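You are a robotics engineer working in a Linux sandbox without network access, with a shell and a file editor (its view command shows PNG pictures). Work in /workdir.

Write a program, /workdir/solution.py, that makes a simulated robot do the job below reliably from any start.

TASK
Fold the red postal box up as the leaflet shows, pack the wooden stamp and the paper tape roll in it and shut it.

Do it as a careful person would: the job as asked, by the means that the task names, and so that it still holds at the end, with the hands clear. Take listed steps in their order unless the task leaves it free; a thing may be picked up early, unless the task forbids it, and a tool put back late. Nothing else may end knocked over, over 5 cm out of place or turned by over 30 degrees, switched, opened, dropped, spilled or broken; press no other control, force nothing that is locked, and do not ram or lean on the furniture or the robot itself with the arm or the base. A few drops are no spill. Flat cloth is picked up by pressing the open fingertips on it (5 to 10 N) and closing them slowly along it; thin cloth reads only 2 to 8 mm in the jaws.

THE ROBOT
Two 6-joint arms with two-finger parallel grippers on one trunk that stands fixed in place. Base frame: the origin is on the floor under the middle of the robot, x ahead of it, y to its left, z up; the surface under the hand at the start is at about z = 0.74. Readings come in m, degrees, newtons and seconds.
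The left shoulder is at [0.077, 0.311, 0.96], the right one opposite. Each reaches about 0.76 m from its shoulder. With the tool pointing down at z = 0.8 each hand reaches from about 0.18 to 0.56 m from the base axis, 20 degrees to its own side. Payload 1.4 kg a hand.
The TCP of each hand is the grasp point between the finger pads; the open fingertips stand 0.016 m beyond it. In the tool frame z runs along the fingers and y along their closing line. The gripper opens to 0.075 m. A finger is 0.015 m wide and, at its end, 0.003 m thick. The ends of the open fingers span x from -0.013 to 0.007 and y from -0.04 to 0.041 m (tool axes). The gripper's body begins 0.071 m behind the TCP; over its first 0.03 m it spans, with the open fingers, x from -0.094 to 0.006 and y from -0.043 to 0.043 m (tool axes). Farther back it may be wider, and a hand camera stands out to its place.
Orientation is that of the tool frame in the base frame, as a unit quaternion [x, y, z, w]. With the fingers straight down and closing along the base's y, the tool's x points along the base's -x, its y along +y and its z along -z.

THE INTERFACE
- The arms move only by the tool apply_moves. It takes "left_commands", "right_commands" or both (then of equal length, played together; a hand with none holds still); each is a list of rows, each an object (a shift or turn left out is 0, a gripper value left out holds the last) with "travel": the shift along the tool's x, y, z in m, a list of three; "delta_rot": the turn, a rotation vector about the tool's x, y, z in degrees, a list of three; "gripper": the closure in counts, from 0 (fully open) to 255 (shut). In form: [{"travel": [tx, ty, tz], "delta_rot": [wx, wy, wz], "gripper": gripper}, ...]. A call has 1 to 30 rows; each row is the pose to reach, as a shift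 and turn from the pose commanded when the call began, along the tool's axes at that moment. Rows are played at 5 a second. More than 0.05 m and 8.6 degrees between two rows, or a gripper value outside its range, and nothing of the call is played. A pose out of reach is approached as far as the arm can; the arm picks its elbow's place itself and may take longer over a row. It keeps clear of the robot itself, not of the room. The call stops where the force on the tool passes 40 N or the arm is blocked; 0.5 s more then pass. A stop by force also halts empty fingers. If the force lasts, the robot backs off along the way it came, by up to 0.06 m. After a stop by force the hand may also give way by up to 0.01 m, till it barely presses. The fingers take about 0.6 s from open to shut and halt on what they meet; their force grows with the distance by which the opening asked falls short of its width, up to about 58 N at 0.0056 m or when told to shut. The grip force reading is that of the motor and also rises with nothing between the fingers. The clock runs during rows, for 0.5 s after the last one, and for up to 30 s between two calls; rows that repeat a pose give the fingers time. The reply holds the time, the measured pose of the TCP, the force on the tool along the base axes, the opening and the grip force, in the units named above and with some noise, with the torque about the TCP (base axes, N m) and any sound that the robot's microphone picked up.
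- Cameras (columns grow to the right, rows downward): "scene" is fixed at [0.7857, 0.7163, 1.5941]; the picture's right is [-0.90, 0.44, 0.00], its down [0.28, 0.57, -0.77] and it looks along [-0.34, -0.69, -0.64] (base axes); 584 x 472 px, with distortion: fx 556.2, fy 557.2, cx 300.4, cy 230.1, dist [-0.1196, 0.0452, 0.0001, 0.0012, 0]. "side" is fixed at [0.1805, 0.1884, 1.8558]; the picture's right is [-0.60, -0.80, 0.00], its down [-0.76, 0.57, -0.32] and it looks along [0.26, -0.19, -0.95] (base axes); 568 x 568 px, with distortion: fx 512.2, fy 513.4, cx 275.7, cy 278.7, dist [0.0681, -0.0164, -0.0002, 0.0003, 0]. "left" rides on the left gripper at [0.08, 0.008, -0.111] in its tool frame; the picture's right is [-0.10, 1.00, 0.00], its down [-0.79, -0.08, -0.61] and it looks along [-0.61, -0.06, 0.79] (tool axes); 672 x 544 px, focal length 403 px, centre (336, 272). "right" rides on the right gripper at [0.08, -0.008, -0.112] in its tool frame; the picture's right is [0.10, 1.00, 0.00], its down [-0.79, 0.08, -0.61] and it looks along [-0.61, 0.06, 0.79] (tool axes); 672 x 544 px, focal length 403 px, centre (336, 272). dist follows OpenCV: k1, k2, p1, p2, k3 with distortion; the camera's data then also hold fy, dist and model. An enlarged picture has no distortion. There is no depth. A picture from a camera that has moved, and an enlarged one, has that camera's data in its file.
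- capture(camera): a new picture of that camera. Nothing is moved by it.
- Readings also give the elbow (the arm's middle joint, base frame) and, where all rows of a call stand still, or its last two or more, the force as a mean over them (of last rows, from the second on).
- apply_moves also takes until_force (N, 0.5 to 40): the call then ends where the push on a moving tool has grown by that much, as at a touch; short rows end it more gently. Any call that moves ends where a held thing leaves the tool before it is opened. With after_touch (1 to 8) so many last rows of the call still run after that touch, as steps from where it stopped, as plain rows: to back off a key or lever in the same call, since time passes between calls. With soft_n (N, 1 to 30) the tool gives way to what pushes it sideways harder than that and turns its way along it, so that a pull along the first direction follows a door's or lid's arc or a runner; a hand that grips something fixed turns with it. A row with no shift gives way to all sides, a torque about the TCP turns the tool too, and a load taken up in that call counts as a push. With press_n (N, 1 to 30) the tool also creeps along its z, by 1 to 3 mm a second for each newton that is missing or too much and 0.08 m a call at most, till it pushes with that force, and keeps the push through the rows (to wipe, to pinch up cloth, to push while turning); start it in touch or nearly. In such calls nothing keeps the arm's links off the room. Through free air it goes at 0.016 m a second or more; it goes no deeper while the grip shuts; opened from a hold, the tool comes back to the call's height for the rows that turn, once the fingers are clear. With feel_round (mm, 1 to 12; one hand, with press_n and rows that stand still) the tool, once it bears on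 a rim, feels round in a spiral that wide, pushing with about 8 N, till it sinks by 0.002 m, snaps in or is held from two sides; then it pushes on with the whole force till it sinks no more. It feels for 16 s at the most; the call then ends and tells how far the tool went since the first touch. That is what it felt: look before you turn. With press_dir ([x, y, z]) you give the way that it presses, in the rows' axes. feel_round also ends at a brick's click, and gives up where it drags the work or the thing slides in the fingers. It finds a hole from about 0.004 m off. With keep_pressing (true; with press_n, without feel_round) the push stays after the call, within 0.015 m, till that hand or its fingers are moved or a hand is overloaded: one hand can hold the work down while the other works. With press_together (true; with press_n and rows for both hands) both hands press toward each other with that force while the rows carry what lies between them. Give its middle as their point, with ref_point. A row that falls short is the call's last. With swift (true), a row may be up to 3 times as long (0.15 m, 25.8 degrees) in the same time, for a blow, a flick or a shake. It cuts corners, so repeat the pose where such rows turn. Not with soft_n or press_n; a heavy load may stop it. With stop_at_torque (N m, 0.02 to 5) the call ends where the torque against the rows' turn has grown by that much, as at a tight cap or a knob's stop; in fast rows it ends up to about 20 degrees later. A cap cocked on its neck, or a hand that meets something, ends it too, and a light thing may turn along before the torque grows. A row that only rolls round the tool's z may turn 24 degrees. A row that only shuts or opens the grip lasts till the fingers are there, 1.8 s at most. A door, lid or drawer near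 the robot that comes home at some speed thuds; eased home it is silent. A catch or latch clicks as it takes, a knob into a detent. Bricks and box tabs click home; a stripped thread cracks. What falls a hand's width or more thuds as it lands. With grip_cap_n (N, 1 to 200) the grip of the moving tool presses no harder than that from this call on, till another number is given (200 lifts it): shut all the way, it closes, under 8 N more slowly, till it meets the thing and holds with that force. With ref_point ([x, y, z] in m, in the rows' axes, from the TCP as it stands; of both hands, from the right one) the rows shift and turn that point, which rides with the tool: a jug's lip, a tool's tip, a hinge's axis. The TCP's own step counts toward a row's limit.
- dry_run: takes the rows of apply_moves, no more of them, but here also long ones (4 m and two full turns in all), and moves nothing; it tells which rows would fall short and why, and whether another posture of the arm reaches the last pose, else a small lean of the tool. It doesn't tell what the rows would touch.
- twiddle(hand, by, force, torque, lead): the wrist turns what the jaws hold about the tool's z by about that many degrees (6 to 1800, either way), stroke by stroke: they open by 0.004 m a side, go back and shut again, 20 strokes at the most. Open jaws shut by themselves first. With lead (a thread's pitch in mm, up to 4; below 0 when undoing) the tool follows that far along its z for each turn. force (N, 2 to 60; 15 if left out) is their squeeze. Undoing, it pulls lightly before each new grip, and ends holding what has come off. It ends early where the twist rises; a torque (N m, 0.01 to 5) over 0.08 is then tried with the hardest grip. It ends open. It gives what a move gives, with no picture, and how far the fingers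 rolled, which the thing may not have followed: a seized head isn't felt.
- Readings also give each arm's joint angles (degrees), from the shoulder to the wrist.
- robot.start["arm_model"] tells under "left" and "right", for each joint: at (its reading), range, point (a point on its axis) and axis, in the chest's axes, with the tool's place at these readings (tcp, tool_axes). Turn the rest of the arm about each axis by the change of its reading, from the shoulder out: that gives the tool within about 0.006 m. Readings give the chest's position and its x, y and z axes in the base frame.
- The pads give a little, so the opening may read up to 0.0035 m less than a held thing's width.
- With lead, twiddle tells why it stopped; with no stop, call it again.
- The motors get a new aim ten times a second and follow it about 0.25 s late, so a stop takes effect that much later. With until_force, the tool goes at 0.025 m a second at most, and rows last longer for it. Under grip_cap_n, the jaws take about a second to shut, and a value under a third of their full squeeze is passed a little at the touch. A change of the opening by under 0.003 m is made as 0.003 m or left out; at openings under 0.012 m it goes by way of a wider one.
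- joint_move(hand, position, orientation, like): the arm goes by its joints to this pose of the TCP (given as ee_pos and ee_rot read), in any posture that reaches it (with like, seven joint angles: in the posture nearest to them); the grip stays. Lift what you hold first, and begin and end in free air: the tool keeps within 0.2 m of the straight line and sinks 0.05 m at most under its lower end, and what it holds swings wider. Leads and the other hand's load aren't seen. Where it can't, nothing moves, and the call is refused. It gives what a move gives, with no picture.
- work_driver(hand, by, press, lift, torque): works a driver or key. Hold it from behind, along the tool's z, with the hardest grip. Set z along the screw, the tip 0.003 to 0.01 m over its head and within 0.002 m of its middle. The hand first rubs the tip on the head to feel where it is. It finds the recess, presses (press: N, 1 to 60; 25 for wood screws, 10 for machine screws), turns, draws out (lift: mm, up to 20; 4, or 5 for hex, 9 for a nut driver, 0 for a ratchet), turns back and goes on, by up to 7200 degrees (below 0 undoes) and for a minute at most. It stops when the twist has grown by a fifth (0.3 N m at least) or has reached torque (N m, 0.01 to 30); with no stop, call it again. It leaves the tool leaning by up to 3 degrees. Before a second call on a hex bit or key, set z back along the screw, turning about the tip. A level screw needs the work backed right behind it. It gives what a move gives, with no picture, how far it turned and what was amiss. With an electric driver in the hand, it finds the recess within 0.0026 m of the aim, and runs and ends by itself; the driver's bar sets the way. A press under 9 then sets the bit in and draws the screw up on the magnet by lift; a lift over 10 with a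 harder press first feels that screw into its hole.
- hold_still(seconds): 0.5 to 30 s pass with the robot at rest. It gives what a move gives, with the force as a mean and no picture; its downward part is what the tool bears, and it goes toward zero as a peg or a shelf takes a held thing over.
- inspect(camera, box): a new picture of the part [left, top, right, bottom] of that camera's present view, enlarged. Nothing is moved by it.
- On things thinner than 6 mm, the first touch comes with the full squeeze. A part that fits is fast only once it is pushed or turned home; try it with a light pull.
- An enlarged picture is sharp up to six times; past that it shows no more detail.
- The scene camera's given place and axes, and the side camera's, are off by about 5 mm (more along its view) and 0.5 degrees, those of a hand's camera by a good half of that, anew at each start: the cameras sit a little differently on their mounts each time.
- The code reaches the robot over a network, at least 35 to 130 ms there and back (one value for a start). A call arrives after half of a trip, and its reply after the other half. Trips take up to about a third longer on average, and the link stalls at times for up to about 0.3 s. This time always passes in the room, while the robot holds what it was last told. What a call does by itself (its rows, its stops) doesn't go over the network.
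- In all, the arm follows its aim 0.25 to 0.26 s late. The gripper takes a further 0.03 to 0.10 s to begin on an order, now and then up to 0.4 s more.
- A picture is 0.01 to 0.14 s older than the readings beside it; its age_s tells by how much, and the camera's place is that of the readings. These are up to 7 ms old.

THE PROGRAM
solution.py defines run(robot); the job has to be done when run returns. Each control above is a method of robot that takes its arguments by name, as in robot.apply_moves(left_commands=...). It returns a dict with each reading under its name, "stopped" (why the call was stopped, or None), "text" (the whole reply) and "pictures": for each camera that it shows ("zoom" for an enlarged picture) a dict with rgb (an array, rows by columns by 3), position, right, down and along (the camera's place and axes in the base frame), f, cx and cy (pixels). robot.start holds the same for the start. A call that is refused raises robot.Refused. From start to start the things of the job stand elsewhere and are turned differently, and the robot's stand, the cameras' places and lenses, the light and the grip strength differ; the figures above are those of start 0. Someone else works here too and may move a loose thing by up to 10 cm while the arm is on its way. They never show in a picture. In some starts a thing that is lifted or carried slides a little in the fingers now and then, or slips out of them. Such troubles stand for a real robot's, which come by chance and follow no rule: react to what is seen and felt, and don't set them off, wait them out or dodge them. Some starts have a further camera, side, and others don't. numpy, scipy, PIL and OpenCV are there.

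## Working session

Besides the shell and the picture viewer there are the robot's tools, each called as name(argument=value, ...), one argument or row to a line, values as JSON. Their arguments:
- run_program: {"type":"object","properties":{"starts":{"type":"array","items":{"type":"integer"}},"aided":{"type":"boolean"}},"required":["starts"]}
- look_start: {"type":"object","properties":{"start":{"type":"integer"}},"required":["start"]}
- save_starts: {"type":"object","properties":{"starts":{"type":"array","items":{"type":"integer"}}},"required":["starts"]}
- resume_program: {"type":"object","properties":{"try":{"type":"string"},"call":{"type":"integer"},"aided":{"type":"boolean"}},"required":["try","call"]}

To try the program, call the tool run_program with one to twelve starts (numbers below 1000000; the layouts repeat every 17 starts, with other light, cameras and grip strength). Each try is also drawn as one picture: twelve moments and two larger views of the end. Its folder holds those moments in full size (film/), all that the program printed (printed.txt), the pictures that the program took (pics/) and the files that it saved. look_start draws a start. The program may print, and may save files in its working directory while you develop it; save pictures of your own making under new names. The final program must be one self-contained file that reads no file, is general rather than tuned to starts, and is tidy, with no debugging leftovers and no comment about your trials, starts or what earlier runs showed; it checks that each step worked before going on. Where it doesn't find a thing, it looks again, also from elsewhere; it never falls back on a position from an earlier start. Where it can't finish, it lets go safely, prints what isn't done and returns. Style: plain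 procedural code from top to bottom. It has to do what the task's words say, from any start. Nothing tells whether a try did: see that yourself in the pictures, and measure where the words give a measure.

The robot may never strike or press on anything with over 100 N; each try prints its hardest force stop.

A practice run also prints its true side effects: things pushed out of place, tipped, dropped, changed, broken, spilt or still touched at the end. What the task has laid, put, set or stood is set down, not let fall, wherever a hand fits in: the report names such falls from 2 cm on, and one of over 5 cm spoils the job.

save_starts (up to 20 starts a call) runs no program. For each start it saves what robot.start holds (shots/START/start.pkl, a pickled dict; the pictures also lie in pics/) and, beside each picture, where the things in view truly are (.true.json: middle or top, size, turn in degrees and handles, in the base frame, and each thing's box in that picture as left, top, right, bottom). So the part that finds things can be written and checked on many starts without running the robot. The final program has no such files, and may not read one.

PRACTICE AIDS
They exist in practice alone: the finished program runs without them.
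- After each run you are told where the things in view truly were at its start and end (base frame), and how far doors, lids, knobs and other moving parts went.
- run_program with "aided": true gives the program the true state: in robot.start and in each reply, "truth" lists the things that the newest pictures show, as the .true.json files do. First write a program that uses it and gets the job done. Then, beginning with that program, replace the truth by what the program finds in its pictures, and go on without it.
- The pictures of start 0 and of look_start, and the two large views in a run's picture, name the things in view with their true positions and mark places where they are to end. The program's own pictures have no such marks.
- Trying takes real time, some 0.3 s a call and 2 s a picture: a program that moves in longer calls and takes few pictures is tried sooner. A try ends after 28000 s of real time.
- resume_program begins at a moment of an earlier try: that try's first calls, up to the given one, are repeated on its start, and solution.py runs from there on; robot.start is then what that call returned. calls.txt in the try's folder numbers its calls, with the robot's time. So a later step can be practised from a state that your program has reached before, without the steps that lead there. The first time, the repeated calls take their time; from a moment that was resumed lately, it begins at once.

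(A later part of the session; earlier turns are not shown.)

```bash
def true_pose(h, q, cal, torque):
    """Where the tool truly is at these joint readings and torques."""
    return twist(cal[6:12], ARM[h]["point"][0]) @ forward(h, q + cal[:6] + cal[12:18] * torque)[0]


def solve(h, T, q=SEED):
    """Joint readings at which the tool truly has pose T, and the miss."""
    cal = STATE["cal"][h]
    nominal = inv(twist(cal[6:12], ARM[h]["point"][0])) @ T
    for _ in range(2):
        shift = cal[:6] + cal[12:18] * gravity(h, q)
        q, miss = inverse(h, nominal, q + shift, 40, shift)
        q = q - shift
    return q, miss


def reaches(h, T, margin=4, elbow=0.3):
    """Whether the arm can take this pose well within its joints' ranges."""
    q, miss = solve(h, T)
    lo, hi = ARM[h]["range"].T
    return miss < 1e-4 and np.minimum(q - lo, hi - q).min() > np.radians(margin) and q[2] > elbow


def clears_bench(h, T):
    """Whether the hand keeps off the robot's own bench."""
    pts = apply(forward(h, solve(h, T)[0])[0], HULL)
    return np.maximum(pts[:, 0] - 0.16, pts[:, 2] - 0.85).min() > 0.03


def read_pose(h):
    readings = STATE["readings"]
    return pose(readings[h + "_ee_pos"], Rotation.from_quat(readings[h + "_ee_rot"]).as_matrix())


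def joints(h):
    return inverse(h, read_pose(h), np.radians(STATE["readings"][h + "_joint angles"])[JOINTS], 3)[0]


def opening(h):
    return 1000 * STATE["readings"][h + "_opening"]


def hand(h, push=(0, 0, 0)):
    """Where the tool truly is, while it pushes with this force."""
    q = joints(h)
    return true_pose(h, q, STATE["cal"][h], gravity(h, q) + push_torque(h, q, push))


def goal(h):
    """The true pose at which the tool was last aimed."""
    q = STATE["aim"][h]
    return true_pose(h, q, STATE["cal"][h], gravity(h, q))


def tip_of(T):
    return apply(T, TIP)


def lag(h, push=(0, 0, 0)):
    """How far the fingertips are short of their aim (mm, box frame)."""
    return (tip_of(goal(h)) - tip_of(hand(h, push))) @ STATE["box"][:3, :3] * 1000


def mount(h, cal):
    return twist(np.r_[0, 0, 0, cal[18:21]], TIP) @ STATE["mount"][h]


def camera(h):
    return hand(h) @ mount(h, STATE["cal"][h])


def outward(h, p):
    return unit((p - ARM[h]["point"][0]) * [1, 1, 0])


# ---------------------------------------------------------------- Poses of the hands

def tool(tip, z, x):
    R = frame(z, x)
    return pose(np.asarray(tip, float) - R @ TIP, R)


def at_box(tip, z, x):
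    """Tool pose with the fingertips at this place of the box's frame."""
    return STATE["box"] @ tool(np.array(tip, float) / 1000, z, x)


def pad_at(p, z, x, facing, gap):
    """Tool pose that puts the end of the pad which faces this way at p, with the jaws gap mm apart."""
    T = at_box(p, z, x)
    T[:3, 3] += np.sign(T[:3, 1] @ STATE["box"][:3, :3] @ facing) * gap / 2000 * T[:3, 1]
    return T


def raised(T, mm):
    return pose([0, 0, mm / 1000]) @ T


def backed(T, mm):
    return T @ pose([0, 0, -mm / 1000])


def shifted(T, mm):
    """T, shifted along the box's axes."""
    return pose(STATE["box"][:3, :3] @ np.array(mm) / 1000) @ T


def park_poses():
    return {h: tool([0.27, s * 0.40, 0.93], [0, 0, -1], BACK) for h, s in SIGN.items()}


def look_poses(x=0.335, z=0.985):
    return {h: tool([x, s * 0.19, z], lean(24, [12, -s * 21]), [-0.1, s, 0]) for h, s in SIGN.items()}


def finger_skin():
    """Points on one finger (tool frame), its pad in the plane y = 0."""
    pts = []
    for d in np.arange(0, 70, 1.5):
        far, thick = np.interp(d, [0, 26, 44, 69], [-6, -30, -46, -94]), np.interp(d, [0, 26, 44, 69], [2.2, 6.5, 15, 27])
        pts += [(x, y, 16 - d) for x in np.linspace(far, 6.5, 8 + int(d / 3)) for y in (0, thick)]
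    return np.array(pts) / 1000


SKIN = finger_skin()


def skin(T, gap=0):
    """Points on both fingers of a tool at T (m, box frame)."""
    finger = SKIN + [0, gap / 2000, 0]
    return apply(inv(STATE["box"]) @ T, np.vstack([finger, finger * [1, -1, 1]]))


def touching(name, angles, T):
    """T, shifted along a panel's normal till the shut fingers just touch its outer face."""
    P = panel_poses(angles)[name]
    pts = apply(inv(P), skin(T))
    return shifted(T, -1000 * P[:3, 2] * pts[inside(PANELS[name][3], pts[:, :2]), 2].max())


def bent_to(name, T):
    """The angle to which shut fingers at T, on its outer face, have folded a panel whose parent lies flat."""
    _, origin, axis, outline = PANELS[name]
    pts, out = skin(T) - origin, np.cross([0, 0, 1], axis)
    r = np.hypot(pts @ out, pts[:, 2])
    flat = origin + np.outer(r, out) + np.outer(pts @ axis, axis)
    on = inside(outline, flat[:, :2]) & (r > 0.006)
    return np.degrees(np.arctan2(pts[on, 2], pts[on] @ out) + HALF / r[on]).max() if on.any() else 0.0


# ---------------------------------------------------------------- Moving

def call(name, **args):
    reply = getattr(STATE["robot"], name)(**args)
    if "left_ee_pos" in reply:
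        STATE["readings"] = reply
    return reply


def picture(name):
    return call("capture", camera=name)["pictures"][name]


def counts(gap):
    """The gripper's value for jaws so many mm apart."""
    return int(round(255 * (1 - gap / 75)))


def command_row(h, T, closure):
    D = inv(STATE["command"][h]) @ T
    row = dict(travel=D[:3, 3].tolist(), delta_rot=np.degrees(rotvec(D[:3, :3])).tolist())
    return dict(row, gripper=closure[h]) if h in closure else row


def play(paths, grips, **options):
    """Command the hands through poses and closures (hand -> list, all of one length), in as many calls as it takes."""
    todo = [({**STATE["command"], **{h: path[i] for h, path in paths.items()}}, {h: int(g[i]) for h, g in grips.items()})
            for i in range(max(map(len, paths.values())))]
    movers, hitches = list(paths), 0
    while todo:
        rows, last = [], STATE["command"]
        for poses, closure in todo:
            n = max(steps_between(last[h], poses[h], 0.048, 8.4) for h in HANDS)
            rows += [({h: blend(last[h], poses[h], (j + 1) / n) for h in HANDS}, closure) for j in range(n)]
            last = poses
        commands = {h + "_commands": [command_row(h, poses[h], closure) for poses, closure in rows[:30]] for h in movers}
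        reply = call("apply_moves", **commands, **options)
        stopped, short = reply["stopped"], " ".join(str(v) for k, v in reply.items() if "out of reach" in k)
        row = re.search(r"row (\d+)", stopped or short)
        done = int(row.group(1)) if row else len(rows[:30])
        STATE["command"] = {h: read_pose(h) for h in HANDS} if stopped else dict(rows[done - 1][0])
        STATE["heard"] += str(reply.get("heard", ""))
        todo = rows[done:]
        if stopped or short:
            STATE["adrift"] = True
            hitches += 1
        if stopped:
            harmless = "left the tool" in stopped or ("force" in stopped and hitches < 2)
            need(harmless and not STATE["holding"], stopped)
            movers, todo = HANDS, rows[done - 1:]
        shortfall = max(map(float, re.findall(r"short by ([\d.]+) m", short)), default=0)
        need(hitches < 5 and shortfall <= 0.008, "a hand fell short of its aim")


def drive(paths, grips={}, push={}, lead=1, **options):
    """Play joint paths. Each joint is led by its friction, and by as much as makes the fingertips push with a force."""
    def filled(items):
        return list(items) + [items[-1]] * (max(map(len, paths.values())) - len(items))

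    poses = {}
    for h, path in paths.items():
        last, way = STATE["aim"][h] if h in push else joints(h), STATE["way"][h]
        lo, hi = ARM[h]["range"].T
        poses[h] = []
        for q, force in zip(filled(path), filled(np.atleast_2d(push.get(h, [0, 0, 0])))):
            moved = np.abs(q - last) > 0.0012
            way, last = np.where(moved, np.sign(q - last), way), np.where(moved, q, last)
            led = q + lead * way * FRICTION + push_torque(h, q, force) / STIFFNESS
            poses[h].append(forward(h, np.clip(led, lo + 0.01, hi - 0.01))[0])
        STATE["way"][h], STATE["aim"][h] = way, path[-1]
    play(poses, {h: filled(np.atleast_1d(g)) for h, g in grips.items()}, **options)


def move(targets, step=0.02, degrees=6, hold=0, **options):
    """Go in straight lines through true poses (hand -> a pose or a list of them), and stay for so many rows."""
    targets = {h: T if isinstance(T, list) else [T] for h, T in targets.items()}
    last = {h: goal(h) for h in targets}
    paths = {h: [STATE["aim"][h]] for h in targets}
    for k in range(max(map(len, targets.values()), default=0)):
        ahead = {h: poses[min(k, len(poses) - 1)] for h, poses in targets.items()}
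        n = max(steps_between(last[h], ahead[h], step, degrees) for h in targets)
        for h, i in itertools.product(targets, range(n)):
            q, miss = solve(h, blend(last[h], ahead[h], (i + 1) / n), paths[h][-1])
            need(miss < 0.006, "a pose is out of reach")
            paths[h].append(q)
        last = ahead
    if targets:
        drive({h: path[1:] + [path[-1]] * hold for h, path in paths.items()}, **options)


def swing(targets, hold=0, **options):
    """Go to true poses by turning each joint evenly."""
    ends, n = {}, 1
    for h, T in targets.items():
        a, (b, miss) = STATE["aim"][h], solve(h, T)
        need(miss < 0.006, "a pose is out of reach")
        n = max(n, steps_between(forward(h, a)[0], forward(h, b)[0], 0.035, 7), int(np.abs(b - a).max() / 0.12) + 1)
        ends[h] = a, b
    drive({h: list(np.linspace(a, b, n + 1)[1:]) + [b] * hold for h, (a, b) in ends.items()}, **options)


def aloof(h, T):
    """A pose above and outside T, from which the hand can swing freely."""
    for nearer in (0, 0.015, 0.03, 0.05):
        A = pose([-nearer, SIGN[h] * 0.05, np.clip(0.9 - tip_of(T)[2], 0, 0.05)]) @ T
        q, miss = solve(h, A)
        if q[2] > 0.45 and miss < 1e-4:
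            break
    return A


def reach_in(targets, gaps):
    """Come to poses over the work from outside, with the jaws so many mm apart."""
    swing({h: aloof(h, T) for h, T in targets.items()}, grips={h: counts(gap) for h, gap in gaps.items()})
    move(targets, step=0.035)


def stand_off(targets):
    """Leave the work and go to these poses with open hands. After a stop, the arms are told their poses outright."""
    move({h: aloof(h, goal(h)) for h in targets if abs(goal(h)[1, 3]) < 0.17 or goal(h)[2, 3] < 0.87}, step=0.035)
    swing(targets, grips={h: 0 for h in targets}, hold=2)
    if STATE["adrift"]:
        for h, T in STATE["command"].items():
            call("joint_move", hand=h, position=T[:3, 3].tolist(), orientation=Rotation.from_matrix(T[:3, :3]).as_quat().tolist(),
                 like=np.insert(np.degrees(STATE["aim"][h]), 2, 0).tolist())
        STATE["adrift"] = False


def grip(h, gap, cap):
    play({h: [STATE["command"][h]]}, {h: [counts(gap)]}, grip_cap_n=cap)
    call("hold_still", seconds=0.8)


def let_go():
    """Open the hands a little and draw them back the way their fingers point."""
    STATE.update(holding=False, aim={h: joints(h) for h in HANDS})
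    grips = {h: counts(min(75, opening(h) + 14) if opening(h) > 1.2 else 0) for h in HANDS}
    drive({h: [STATE["aim"][h]] * 4 for h in HANDS}, grips, lead=0, grip_cap_n=200)
    move({h: [backed(goal(h), 30), raised(backed(goal(h), 60), 40)] for h in HANDS if tip_of(goal(h))[2] < TABLE + 0.15})


def ramp(force, start=(0, 0, 0), n=4, wait=0):
    """Forces for a path's rows: so many of the first one, then growing to the last."""
    return [np.array(start, float)] * wait + list(np.linspace(start, force, n + 1)[1:])


def pin(o, T, force):
    """Press the box down with this hand, and note where its fingertips stand."""
    move({o: T}, step=0.003, hold=5, push={o: ramp(force, wait=3)})
    STATE["pinned"] = tip_of(hand(o))


def crept(o):
    """How far the box has crept since this hand pinned it."""
    return pose((tip_of(hand(o)) - STATE["pinned"]) * [1, 1, 0])


def unpin(o, back=70):
    T = goal(o)
    move({o: T}, hold=1, push={o: [0, 0, 0]})
    move({o: [raised(T, 10), backed(raised(T, 10), back)]})


E
cat > b.py <<'E'
# ---------------------------------------------------------------- Pictures

def camera_pose(pic):
    axes = np.column_stack([pic["right"], pic["down"], pic["along"]])
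    return pose(pic["position"], Rotation.from_matrix(axes).as_matrix())


def project(pic, pts):
    """Pixels of points given in the camera's frame."""
    z = np.maximum(pts[..., 2], 1e-3)
    x, y = pts[..., 0] / z, pts[..., 1] / z
    if "dist" in pic:
        k1, k2, p1, p2, k3 = pic["dist"]
        r2 = np.minimum(x * x + y * y, 1.0)
        g = 1 + r2 * (k1 + r2 * (k2 + r2 * k3))
        x, y = x * g + 2 * p1 * x * y + p2 * (r2 + 2 * x * x), y * g + p1 * (r2 + 2 * y * y) + 2 * p2 * x * y
    return np.stack([pic["f"] * x + pic["cx"] - 0.5, pic.get("fy", pic["f"]) * y + pic["cy"] - 0.5], -1)


def look_up(img, px, border=cv2.BORDER_CONSTANT):
    """A picture's values at these pixels; by default 0 outside it."""
    flat = px.reshape(-1, px.shape[-2], 2).astype(np.float32)
    return cv2.remap(img, flat[..., 0], flat[..., 1], cv2.INTER_LINEAR, borderMode=border).reshape(px.shape[:-1] + img.shape[2:])


def level_view(img, pic, seen_from, xs, ys, z):
    """A picture's values on a level grid."""
    X, Y = np.meshgrid(xs, ys, indexing="ij")
    pts = apply(inv(seen_from), np.stack([X, Y, 0 * X + z], -1))
    return look_up(img, np.where(pts[..., 2:] > 0.02, project(pic, pts), -9))


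def redness(rgb):
    """How red each pixel is, and a mask of the robot's dark grey."""
    f = cv2.GaussianBlur(rgb.astype(np.float32), (0, 0), 0.6)
    r, g, b = f[..., 0], f[..., 1], f[..., 2]
    red = np.clip(((r - g) - (g - b)) / (r + 25), -0.2, 0.7)
    grey = ((r - g < 0.25 * r + 3) & (f.max(2) < 110) & (r - b < 25)).astype(np.uint8)
    return red, cv2.dilate(cv2.morphologyEx(grey, cv2.MORPH_OPEN, np.ones((9, 9))), np.ones((5, 5)))


def red_map(rgb, blur):
    """1 on red card, 0 on the robot, -1 on anything else."""
    red, grey = redness(rgb)
    return cv2.GaussianBlur(np.where(grey > 0, 0, np.clip((red - 0.25) * 8, -1, 1)).astype(np.float32), (0, 0), blur)


# ---------------------------------------------------------------- Seeing the flat blank

def blank_in(shots):
    """Where the flat blank lies in these (picture, camera pose) pairs, and a score that is 1 at best."""
    xs, ys = np.arange(-0.1, 1.1, 0.005), np.arange(-0.7, 0.7, 0.005)
    plan = sum(level_view(red_map(pic["rgb"], 1), pic, seen_from, xs, ys, TABLE) for pic, seen_from in shots).clip(-1, 1)
    found = []
    for yaw in range(-90, 91, 2):
        kernel = np.zeros((151, 151), np.float32)
        cells = np.round(apply(place(0, 0, yaw), PROBES)[:, :2] / 0.005 + 75).astype(int)
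        np.add.at(kernel, tuple(cells.T), PROBE_SIGN / len(PROBES))
        _, score, _, (j, i) = cv2.minMaxLoc(cv2.filter2D(plan, -1, kernel, borderType=cv2.BORDER_CONSTANT))
        found.append((score, xs[i], ys[j], yaw))
    score, x, y, yaw = max(found)
    return place(x, y, yaw), score


def aim_at_flat(pic, T):
    """The blank's rough pose in the camera's frame, when the camera may be turned by some degrees from what T tells."""
    seen = red_map(pic["rgb"], 4)
    grid = np.mgrid[-3:4, -3:4, -2:3].reshape(3, -1).T
    for step in (0.05, 0.017):
        turns = Rotation.from_rotvec(grid * step).as_matrix()
        score = look_up(seen, project(pic, apply(T, PROBES) @ turns.transpose(0, 2, 1))) @ PROBE_SIGN
        T = pose(R=turns[np.argmax(score - np.abs(grid).sum(1))]) @ T
    return T


def outline_near(pic, red, grey, T, reach):
    """Points of the blank's outline whose edge shows within so many pixels: their places, that edge's pixels, its normals."""
    rim = RIM[~JOINED]
    pts, out = np.c_[rim[:, 1:3], np.full(len(rim), 2 * HALF)], np.c_[rim[:, 3:5], np.zeros(len(rim))]
    px = project(pic, apply(T, pts))
    along, beyond = (project(pic, apply(T, pts + 1e-4 * d)) - px for d in (np.cross([0, 0, 1], out), out))
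    normal = np.c_[along[:, 1], -along[:, 0]]
    normal *= (np.sign((normal * beyond).sum(1)) / (np.linalg.norm(normal, axis=1) + 1e-12))[:, None]
    s = np.arange(-reach - 3, reach + 3.01, 0.5)
    lines = px[:, None] + s[:, None] * normal[:, None]
    profile = look_up(red, lines, cv2.BORDER_REPLICATE)
    hidden = (look_up(grey.astype(np.float32), lines) > 0) | ((lines < 1) | (lines > np.array(red.shape[::-1]) - 2)).any(2)
    drop = np.zeros_like(profile)
    drop[:, 3:-3] = profile[:, :-6] - profile[:, 6:]
    drop[cv2.dilate(hidden.astype(np.uint8), np.ones((1, 9))) > 0] = 0
    k = np.argmax(drop * np.exp(-0.5 * (s / reach) ** 2), 1).clip(1, len(s) - 2)
    a, b, c = (drop[np.arange(len(k)), k + j] for j in (-1, 0, 1))
    offset = s[k] + 0.25 * np.clip((a - c) / np.minimum(a - 2 * b + c, -1e-6), -1, 1)
    ok = (b > 0.18) & (apply(T, pts)[:, 2] > 0.03) & ~hidden[:, len(s) // 2]
    return pts[ok], (px + offset[:, None] * normal)[ok], normal[ok]


def fit_flat(pic, guess, reaches_px=(24, 16, 10, 6, 4, 4), sigma=(0.02, 0.1)):
    """The blank's pose in the camera's frame, fitted to its outline, and the misfit in pixels."""
    red, grey = redness(pic["rgb"])
    T, middle, prior = guess, np.array([0, 0, 0.15]), np.diag(np.repeat(1 / np.array(sigma) ** 2, 3))
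    for reach in reaches_px:
        pts, edge, normal = outline_near(pic, red, grey, T, reach)
        if len(pts) < 8:
            break
        for _ in range(4):
            seen = apply(T, pts)
            px = project(pic, seen)
            gap = ((edge - px) * normal).sum(1)
            moves = list(np.eye(3)) + [np.cross(axis, seen - middle) for axis in np.eye(3)]
            J = np.stack([((project(pic, seen + 1e-5 * d) - px) * normal).sum(1) / 1e-5 for d in moves], 1)
            w = 1 / (1 + (gap / (reach / 5)) ** 2) / (reach / 3) ** 2
            D = T @ inv(guess)
            so_far = np.r_[apply(D, middle) - middle, rotvec(D[:3, :3])]
            T = twist(np.linalg.solve(J.T @ (J * w[:, None]) + prior, J.T @ (w * gap) - prior @ so_far), middle) @ T
    return T, np.median(np.abs(gap)) if len(pts) > 150 else np.inf


# ---------------------------------------------------------------- Seeing the folded box

def first_hit(poses, eye, rays):
    """For rays from the eye (box frame): at how many ray lengths they first meet the card, and on which panel."""
    e = np.einsum("kji,kj->ki", poses[:, :3, :3], eye - poses[:, :3, 3])[:, None]
    d = rays @ poses[:, :3, :3]
    t = (HALF + HALF * np.sign(e[..., 2] - HALF) - e[..., 2]) / np.where(np.abs(d[..., 2]) < 1e-9, 1e-9, d[..., 2])
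    cell = np.clip((e[..., :2] + t[..., None] * d[..., :2]) * 2000 + [400.5, 300.5], 0, [999, 599]).astype(int)
    t[(OWNER[cell[..., 0], cell[..., 1]] != np.arange(len(NAMES))[:, None]) | (t < 0)] = np.inf
    return t.min(0), t.argmin(0)


def folded_edges(angles):
    """The panels' poses; and the edge points (box frame) with their panels' normals and their outward directions."""
    poses = np.array(list(panel_poses(angles).values()))
    P = poses[EDGE_PANEL]
    pts, out = (np.einsum("nij,nj->ni", P[:, :3, :2], flat) for flat in (EDGE[:, 1:3], EDGE[:, 3:5]))
    return poses, pts + P[:, :3, 3] + HALF * P[:, :3, 2], P[:, :3, 2], out


def edges_in_view(angles, eye):
    """Edge points that an eye sees: panel, place, way along, and whether red ends there or only its shade changes."""
    poses, middle, normal, out = folded_edges(angles)
    face = normal * np.sign(((eye - middle) * normal).sum(1))[:, None]
    pts = middle + HALF * face
    t, behind = first_hit(poses, eye, pts + 0.002 * out - eye)
    rim_shows = EDGE_CUT & (((eye - pts) * out).sum(1) > 0.3 * np.linalg.norm(eye - pts, axis=1))
    red_ends = np.isinf(t) | rim_shows
    keep = (t > 0.988) & (red_ends | (np.abs((normal * poses[behind, :3, 2]).sum(1)) < 0.85))
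    return EDGE_PANEL[keep], pts[keep], np.cross(face, out)[keep], red_ends[keep]


def make_view(pic, seen_from):
    """A picture with its camera's pose, and its slopes of redness and of shade at three degrees of blur."""
    red, grey = redness(pic["rgb"])
    level = np.median(red[red > 0.25]) if (red > 0.25).any() else 0.5
    maps = np.dstack([np.clip(red / level, 0, 1), np.log(pic["rgb"][..., 0] + np.float32(12)) * 2]).astype(np.float32)
    free = cv2.copyMakeBorder(1 - grey[2:-2, 2:-2], 2, 2, 2, 2, cv2.BORDER_CONSTANT)
    free = cv2.erode(free, np.ones((3, 3))).astype(np.float32)
    slopes = {}
    for blur in (1, 2, 4):
        soft = cv2.GaussianBlur(maps * free[..., None], (0, 0), blur) / (cv2.GaussianBlur(free, (0, 0), blur)[..., None] + 1e-4)
        slope = np.dstack([cv2.Sobel(soft, cv2.CV_32F, dx, 1 - dx) for dx in (1, 0)])
        slopes[blur] = slope * free[..., None] * np.float32(np.hypot(blur, 1) * 0.31)
    cover = cv2.resize(np.clip(maps[..., 0] * 3 - 1.3, -1, 1) * free, None, fx=0.5, fy=0.5, interpolation=cv2.INTER_AREA)
    return dict(pic=pic, to_cam=inv(seen_from), eye=seen_from[:3, 3], slopes=slopes, free=free, cover=cover)


def pixels(view, box, pts):
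    return project(view["pic"], apply(view["to_cam"] @ box, pts))


def edge_pixels(view, box, angles):
    """The visible edge points with their pixels and normals; those that fall on one line of the picture share their weight."""
    panel, pts, along, red_ends = edges_in_view(angles, apply(inv(box), view["eye"]))
    px = pixels(view, box, pts)
    step = pixels(view, box, pts + 0.006 * along) - px
    length = np.linalg.norm(step, axis=1)
    out = np.c_[-step[:, 1], step[:, 0]] / (length[:, None] + 1e-9)
    i, j = cKDTree(px).query_pairs(9, output_type="ndarray").T
    d, turned = px[i] - px[j], (out[i] * out[j]).sum(1)
    across = (d * out[i]).sum(1)
    apart = np.sqrt(np.abs((d * d).sum(1) - across ** 2)) / np.clip(np.maximum(length[i], length[j]), 6, 9)
    alike = (turned > 0.8) | ((turned < -0.8) & ~(red_ends[i] | red_ends[j]))
    same = alike * np.exp(-(across / 3) ** 2) * np.clip(1 - apart, 0, 1)
    crowd = 1 + np.bincount(np.r_[i, j], np.r_[same, same], len(px))
    return dict(panel=panel, pts=pts, px=px, out=out, red_ends=red_ends, weight=np.where(red_ends, 1, 0.5) / crowd)


def edge_strength(view, edges, px, blur):
    """How much the picture at these pixels looks like the edges expected there."""
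    g = look_up(view["slopes"][blur], px)
    nx, ny = edges["out"].T
    return np.where(edges["red_ends"], -(g[..., 0] * nx + g[..., 2] * ny), np.abs(g[..., 1] * nx + g[..., 3] * ny))


def edge_score(view, edges, px, blur):
    return (np.clip(edge_strength(view, edges, px, blur), -0.2, 0.7) - 0.15 * look_up(view["free"], px)) @ edges["weight"]


def match(views, box, angles, blur=2):
    """How well a box fits the pictures, by its edges and by the red within its outline."""
    score = 0
    for view in views:
        edges, mask = edge_pixels(view, box, angles), np.zeros(view["cover"].shape, np.uint8)
        for name, T in panel_poses(angles).items():
            corners = pixels(view, box @ T, np.insert(PANELS[name][3], 2, HALF, 1))
            cv2.fillPoly(mask, [(corners * 4 - 2).astype(np.int32)], 1, cv2.LINE_8, 3)
        score += edge_score(view, edges, edges["px"], blur) + view["cover"][mask > 0].sum() / 50
    return score


def agreement(views, box, angles):
    """The share of the expected red edges that the pictures show."""
    found = total = 0
    for view in views:
        edges = edge_pixels(view, box, angles)
        w = edges["weight"] * edges["red_ends"] * look_up(view["free"], edges["px"])
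        found, total = found + w @ (edge_strength(view, edges, edges["px"], 2) > 0.2), total + w.sum()
    return found / (total + 1)


def nudged(box, x, y, yaw):
    return box @ pose([x, y, 0], rot([0, 0, yaw]))


def search_place(views, box, angles, step, n, blur):
    """The best of a grid of shifts and turns of the box."""
    grid = np.mgrid[-n:n + 1, -n:n + 1, -n:n + 1].reshape(3, -1).T * [step, step, step * 7]
    c, s = np.cos(grid[:, 2:]), np.sin(grid[:, 2:])
    score = 0
    for view in views:
        edges = {key: values[::3] for key, values in edge_pixels(view, box, angles).items()}
        x, y, z = edges["pts"].T
        moved = np.stack([c * x - s * y + grid[:, :1], s * x + c * y + grid[:, 1:2], 0 * c + z], -1)
        score = score + edge_score(view, edges, pixels(view, box, moved), blur)
    return nudged(box, *grid[np.argmax(score)])


def search_widely(views, box, angles):
    starts = [nudged(box, x, y, 6 * yaw) for x, y, yaw in itertools.product((-0.07, 0, 0.07), repeat=3)]
    return max((search_place(views, T, angles, 0.006, 6, 4) for T in starts), key=lambda T: match(views, T, angles, 4))


def search_creases(views, box, angles, names):
    """Try each of these creases over its whole range in turn."""
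    guess = angles
    for name in [name for name in names if name != "top"] * min(2, len(names)):
        tries = [dict(angles, **{name: a}) for a in np.arange(-30 if "ear" in name else 0, 118, 3.0)]
        angles = max(tries, key=lambda a: match(views, box, a) - 0.1 * min(abs(a[name] - guess[name]), 25))
    return angles


def refine(views, box, angles, loose):
    """Fit the box's place and its creases to the nearest edges; loose tells by how many degrees each crease may be off."""
    start = np.radians(list(angles.values()))
    prior = 1 / np.r_[0.05, 0.05, 0.5, np.radians([loose[name] for name in angles])] ** 2
    for reach in (7, 5, 3, 3):
        poses = panel_poses(angles)
        hinge = np.array([apply(poses[name], PANELS[name][1]) for name in angles])
        axis = np.array([poses[name][:3, :3] @ PANELS[name][2] for name in angles])
        rows, gaps, weights = [], [], []
        for view in views:
            edges = edge_pixels(view, box, angles)
            pts, px, out = edges["pts"], edges["px"], edges["out"]
            s = np.arange(-reach, reach + 0.1, 0.5)[:, None]
            strength = edge_strength(view, edges, px + s[..., None] * out, 1)
            k = np.argmax(strength * np.exp(-0.5 * (s / reach) ** 2), 0).clip(1, len(s) - 2)
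            a, b, c = (strength[k + j, np.arange(len(k))] for j in (-1, 0, 1))
            gaps.append(s[k, 0] + 0.25 * np.clip((a - c) / np.minimum(a - 2 * b + c, -1e-6), -2, 2))
            weights.append(edges["weight"] ** 2 * np.clip(b * 4 - 0.4, 0, 1))
            by_place = np.stack([0 * pts + [1, 0, 0], 0 * pts + [0, 1, 0], np.cross([0, 0, 1], pts)], 1)
            by_crease = np.cross(axis, pts[:, None] - hinge) * RIDES[edges["panel"], 1:, None]
            moved = pixels(view, box, pts[:, None] + 1e-5 * np.concatenate([by_place, by_crease], 1))
            rows.append(((moved - px[:, None]) * out[:, None]).sum(2) / 1e-5)
        J, gap, weight = np.vstack(rows), np.concatenate(gaps), np.concatenate(weights)
        so_far, x = np.r_[0, 0, 0, np.radians(list(angles.values())) - start], np.zeros(J.shape[1])
        for _ in range(4):
            w = weight / (1 + ((gap - J @ x) / (reach / 4)) ** 2) / reach
            x = np.linalg.solve(J.T @ (J * w[:, None]) + np.diag(prior), J.T @ (w * gap) - prior * so_far)
        box = nudged(box, *x[:3])
        angles = {name: a + np.degrees(d) for (name, a), d in zip(angles.items(), x[3:])}
    return box, angles


def held_fast(angles):
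    """The creases, with those set exactly that a locked front wall fixes."""
    return dict(angles, **LOCKED) if angles["front"] > 80 else angles


def track(views, box, before, hoped):
    """The box's place and creases after a step that was to bring some creases to the hoped angles, and how well they fit."""
    guesses = [(1, ())] + [(1, hoped)] * bool(hoped) + [(0.55, hoped), (0, hoped)] * ("inner" in hoped or "lid" in hoped)
    results = []
    for share, names in guesses:
        angles = dict(before, **{name: before[name] + share * (a - before[name]) for name, a in hoped.items()})
        at = search_place(views, search_place(views, box, angles, 0.006, 6, 4), angles, 0.002, 3, 2)
        angles = held_fast(search_creases(views, at, angles, names))
        loose = {name: 0.1 if LOCKED.get(name) == a else 3 if name in hoped else 1 if abs(a) > 8 else 0.1
                 for name, a in angles.items()}
        at, angles = refine(views, at, angles, loose)
        results.append((match(views, at, angles, 1) + 4 * (not names), at, held_fast(angles)))
    _, box, angles = max(results, key=lambda result: result[0])
    return box, angles, agreement(views, box, angles)


# ---------------------------------------------------------------- Seeing the stamp and the tape

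def marks(name, yaw):
    """Weights (1 mm cells) that favour the green of this thing's top and are against green beside it."""
    pts = np.mgrid[-28:29, -28:29].reshape(2, -1).T
    along, across = (pts @ turn([0, 0, 1], yaw)[:2, :2]).T
    if name == "stamp":
        green = np.abs(along) <= np.interp(across, [-18.6, -18.5, -11.6, -11.5, -4.6, -4.5, 2.4, 2.5, 14.5],
                                           [-1, 1.6, 1.6, 11.5, 5, 8.5, 3, 5.5, -0.1])
        bare = ~green & (np.abs(along) < 26) & (np.abs(across) < 21)
    else:
        r = np.hypot(along, across)
        green, bare = (r > 17.5) & (r < 22), (r < 16) | ((r > 23) & (r < 25))
    return (green / green.sum() - (3 if name == "stamp" else 1.5) * bare / bare.sum()).reshape(57, 57).astype(np.float32)


def note_things(h, least):
    """Take a picture with this hand, and note the place and turn of the stamp and the tape if it shows them clearly."""
    pic, seen_from = picture(h), camera(h)
    f = cv2.GaussianBlur(pic["rgb"].astype(np.float32), (0, 0), 0.7)
    green = np.clip(((f[..., 1] - f[..., 0]) / (f[..., 1] + 15) - 0.02) * 9, 0, 1) * (f[..., 1] > f[..., 2])
    xs, ys, steps = np.arange(0.14, 0.68, 0.004), np.arange(-0.62, 0.62, 0.004), np.arange(-55, 56) / 1000
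    lumps = cv2.blur(level_view(green, pic, seen_from, xs, ys, TABLE + 0.018), (9, 9))

    def fit(patch, name, yaw):
        _, score, _, (b, a) = cv2.minMaxLoc(cv2.matchTemplate(patch, marks(name, yaw), cv2.TM_CCORR))
        return score, name, steps[a + 28], steps[b + 28], yaw

    best = {}
    for _ in range(5):
        _, amount, _, (j, i) = cv2.minMaxLoc(lumps)
        if amount < 0.08:
            break
        cv2.circle(lumps, (j, i), 9, 0, -1)
        patch = level_view(green, pic, seen_from, xs[i] + steps, ys[j] + steps, TABLE + 0.018)
        rough = max(fit(patch, "stamp", yaw) for yaw in range(0, 360, 15))[-1]
        score, name, x, y, yaw = max([fit(patch, "stamp", rough + d) for d in range(-10, 11, 2)] + [fit(patch, "tape", 0)])
        log("thing", name, round(score, 2), xs[i] + x, ys[j] + y, yaw)  #D
        if score > best.get(name, least):
            best[name] = score
            STATE["things"][name] = np.array([xs[i] + x, ys[j] + y, TABLE]), yaw


# ---------------------------------------------------------------- Calibrating the arms on the flat blank

def fingertips(rgb):
    """Pixels of the two open fingertips in a hand camera's picture, or None where they don't stand out."""
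    shade = cv2.GaussianBlur(rgb[..., 0].astype(np.float32), (0, 0), 0.5)
    tips = []
    for left, right in ((190, 290), (400, 490)):
        part = shade[170:290, left:right]
        dark, light = np.percentile(part[-25:], 8), np.median(part[:20])
        n, labels, stats, _ = cv2.connectedComponentsWithStats((part < dark + 0.35 * (light - dark)).astype(np.uint8))
        if n < 2 or light - dark < 45:
            return None
        k = 1 + np.argmax(stats[1:, 4])
        top = stats[k, 1]
        middle = int(round(np.nonzero(labels[:top + 6] == k)[1].mean()))
        if not (5 <= top < 100 and 10 <= middle < right - left - 11):
            return None
        patch = part[top - 4:top + 8, middle - 10:middle + 11]
        ground, finger = np.median(patch[:2]), np.percentile(patch, 5)
        cover = np.clip((ground - patch) / (ground - finger + 1e-6), 0, 1)
        cover[cover < 0.15] = 0
        y = np.interp(15, np.cumsum(cover.sum(1)), np.arange(12) + 0.5)
        w = cover * np.clip(y + 2 - np.arange(12), 0, 1)[:, None]
        tips.append([left + middle - 10 + w.sum(0) @ np.arange(21) / (w.sum() + 1e-9), 170 + top - 4 + y])
    return np.array(tips)


def mount_from_tips(pic, given, tips):
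    """The camera's pose on its hand, corrected so that the fingertips fall on their pixels."""
    ends = np.array([[0.0047, -0.0398, 0.0155], [0.0047, 0.0398, 0.0155]])

    def corrected(x):
        return twist(x * np.repeat([0.004, 0.005], 3), given[:3, 3]) @ given

    def errors(x):
        return np.r_[(project(pic, apply(inv(corrected(x)), ends)) - tips).ravel() / 0.3, x]

    return corrected(least_squares(errors, np.zeros(6)).x)


def survey_poses(h):
    """Poses from which the hand's camera sees the blank, as unlike each other as the work will ask for."""
    s, poses = SIGN[h], []
    for x, y, tilt, aside, roll, distance in (
            (0.03, 0.0, 10, 0, 0, 0.15), (-0.04, 0.03, 10, 0, 70, 0.11), (-0.03, 0.05, 40, 0, 60, 0.12),
            (0.06, 0.02, 40, 0, 0, 0.12), (0.10, 0.03, 25, 20, -60, 0.12), (0.0, 0.03, 40, -25, -60, 0.12),
            (-0.08, 0.03, 5, 15, -60, 0.11), (0.0, 0.07, 15, -25, 0, 0.10)):
        p = apply(STATE["box"], [x, s * y, 0])
        out = outward(h, p)
        for more in (0, 10, 20, 30):
            R = turn(out, s * aside) @ frame(lean(tilt + more, out), -out) @ turn([0, 0, 1], s * roll)
            T = pose(p - R @ (unit([-0.25, 0, 1]) * distance + [0.04, 0, 0]), R)
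            T[2, 3] = max(T[2, 3], TABLE + 0.085)
            if reaches(h, T, 5.7, 0.4) and clears_bench(h, T):
                poses.append(T)
                break
    return poses


def calibrate(sights, places):
    """Both arms' calibrations and the blank's last place, fitted to the blank as the hands saw it; and the misfit."""
    torques = [gravity(h, q) for h, q, _, _ in sights]

    def unpack(x):
        return ({h: x[21 * i:21 * i + 21] * CAL_SIGMA for i, h in enumerate(HANDS)},
                [nudged(T, *d * [0.02, 0.02, 0.05]) for T, d in zip(places, x[42:].reshape(-1, 3))])

    def errors(x):
        cal, lain = unpack(x)
        rows = []
        for (h, q, seen, k), torque in zip(sights, torques):
            by_joints, by_sight = true_pose(h, q, cal[h], torque), lain[k] @ inv(seen) @ inv(mount(h, cal[h]))
            rows += [(tip_of(by_joints) - tip_of(by_sight)) / 0.0007, rotvec(by_joints[:3, :3] @ by_sight[:3, :3].T) / 0.004]
        return np.concatenate(rows)

    start = np.zeros(42 + 3 * len(places))
    x = least_squares(lambda x: np.r_[errors(x), x], start, loss="soft_l1", f_scale=2, max_nfev=25).x
    cal, lain = unpack(x)
    return cal, lain[-1], np.percentile(np.abs(errors(x)), 90)


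def survey(count):
    """Photograph the blank from up to so many poses of each arm and calibrate on that; tells whether it worked."""
    sights, places = list(STATE["sights"]), STATE["places"] + [STATE["box"]]
    for h in HANDS:
        poses, tips, before = survey_poses(h)[:count], [], len(sights)
        for T in poses:
            swing({h: T}, hold=2, lead=0, grips={h: 0})
            pic = picture(h)
            seen, misfit = fit_flat(pic, aim_at_flat(pic, inv(camera(h)) @ STATE["box"]))
            if misfit < 0.45:
                sights.append((h, joints(h), seen, len(places) - 1))
            else: log("bad fit", h, misfit)  #D
            tips.append(fingertips(pic["rgb"]))
        swing({h: park_poses()[h]})
        tips = [pair for pair in tips if pair is not None]
        if tips and not STATE["sights"]:
            STATE["mount"][h] = mount_from_tips(pic, STATE["mount"][h], np.median(tips, 0))
        if len(sights) - before <= max(2, len(poses) / 2):
            return False
    cal, box, misfit = calibrate(sights, places)
    log("cal", misfit, len(sights), box[:2, 3], yaw_of(box))  #D
    if misfit < 3:
        STATE.update(cal=cal, box=box, sights=sights, places=places)
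    return misfit < 3


E
```

```text
(no output)
```

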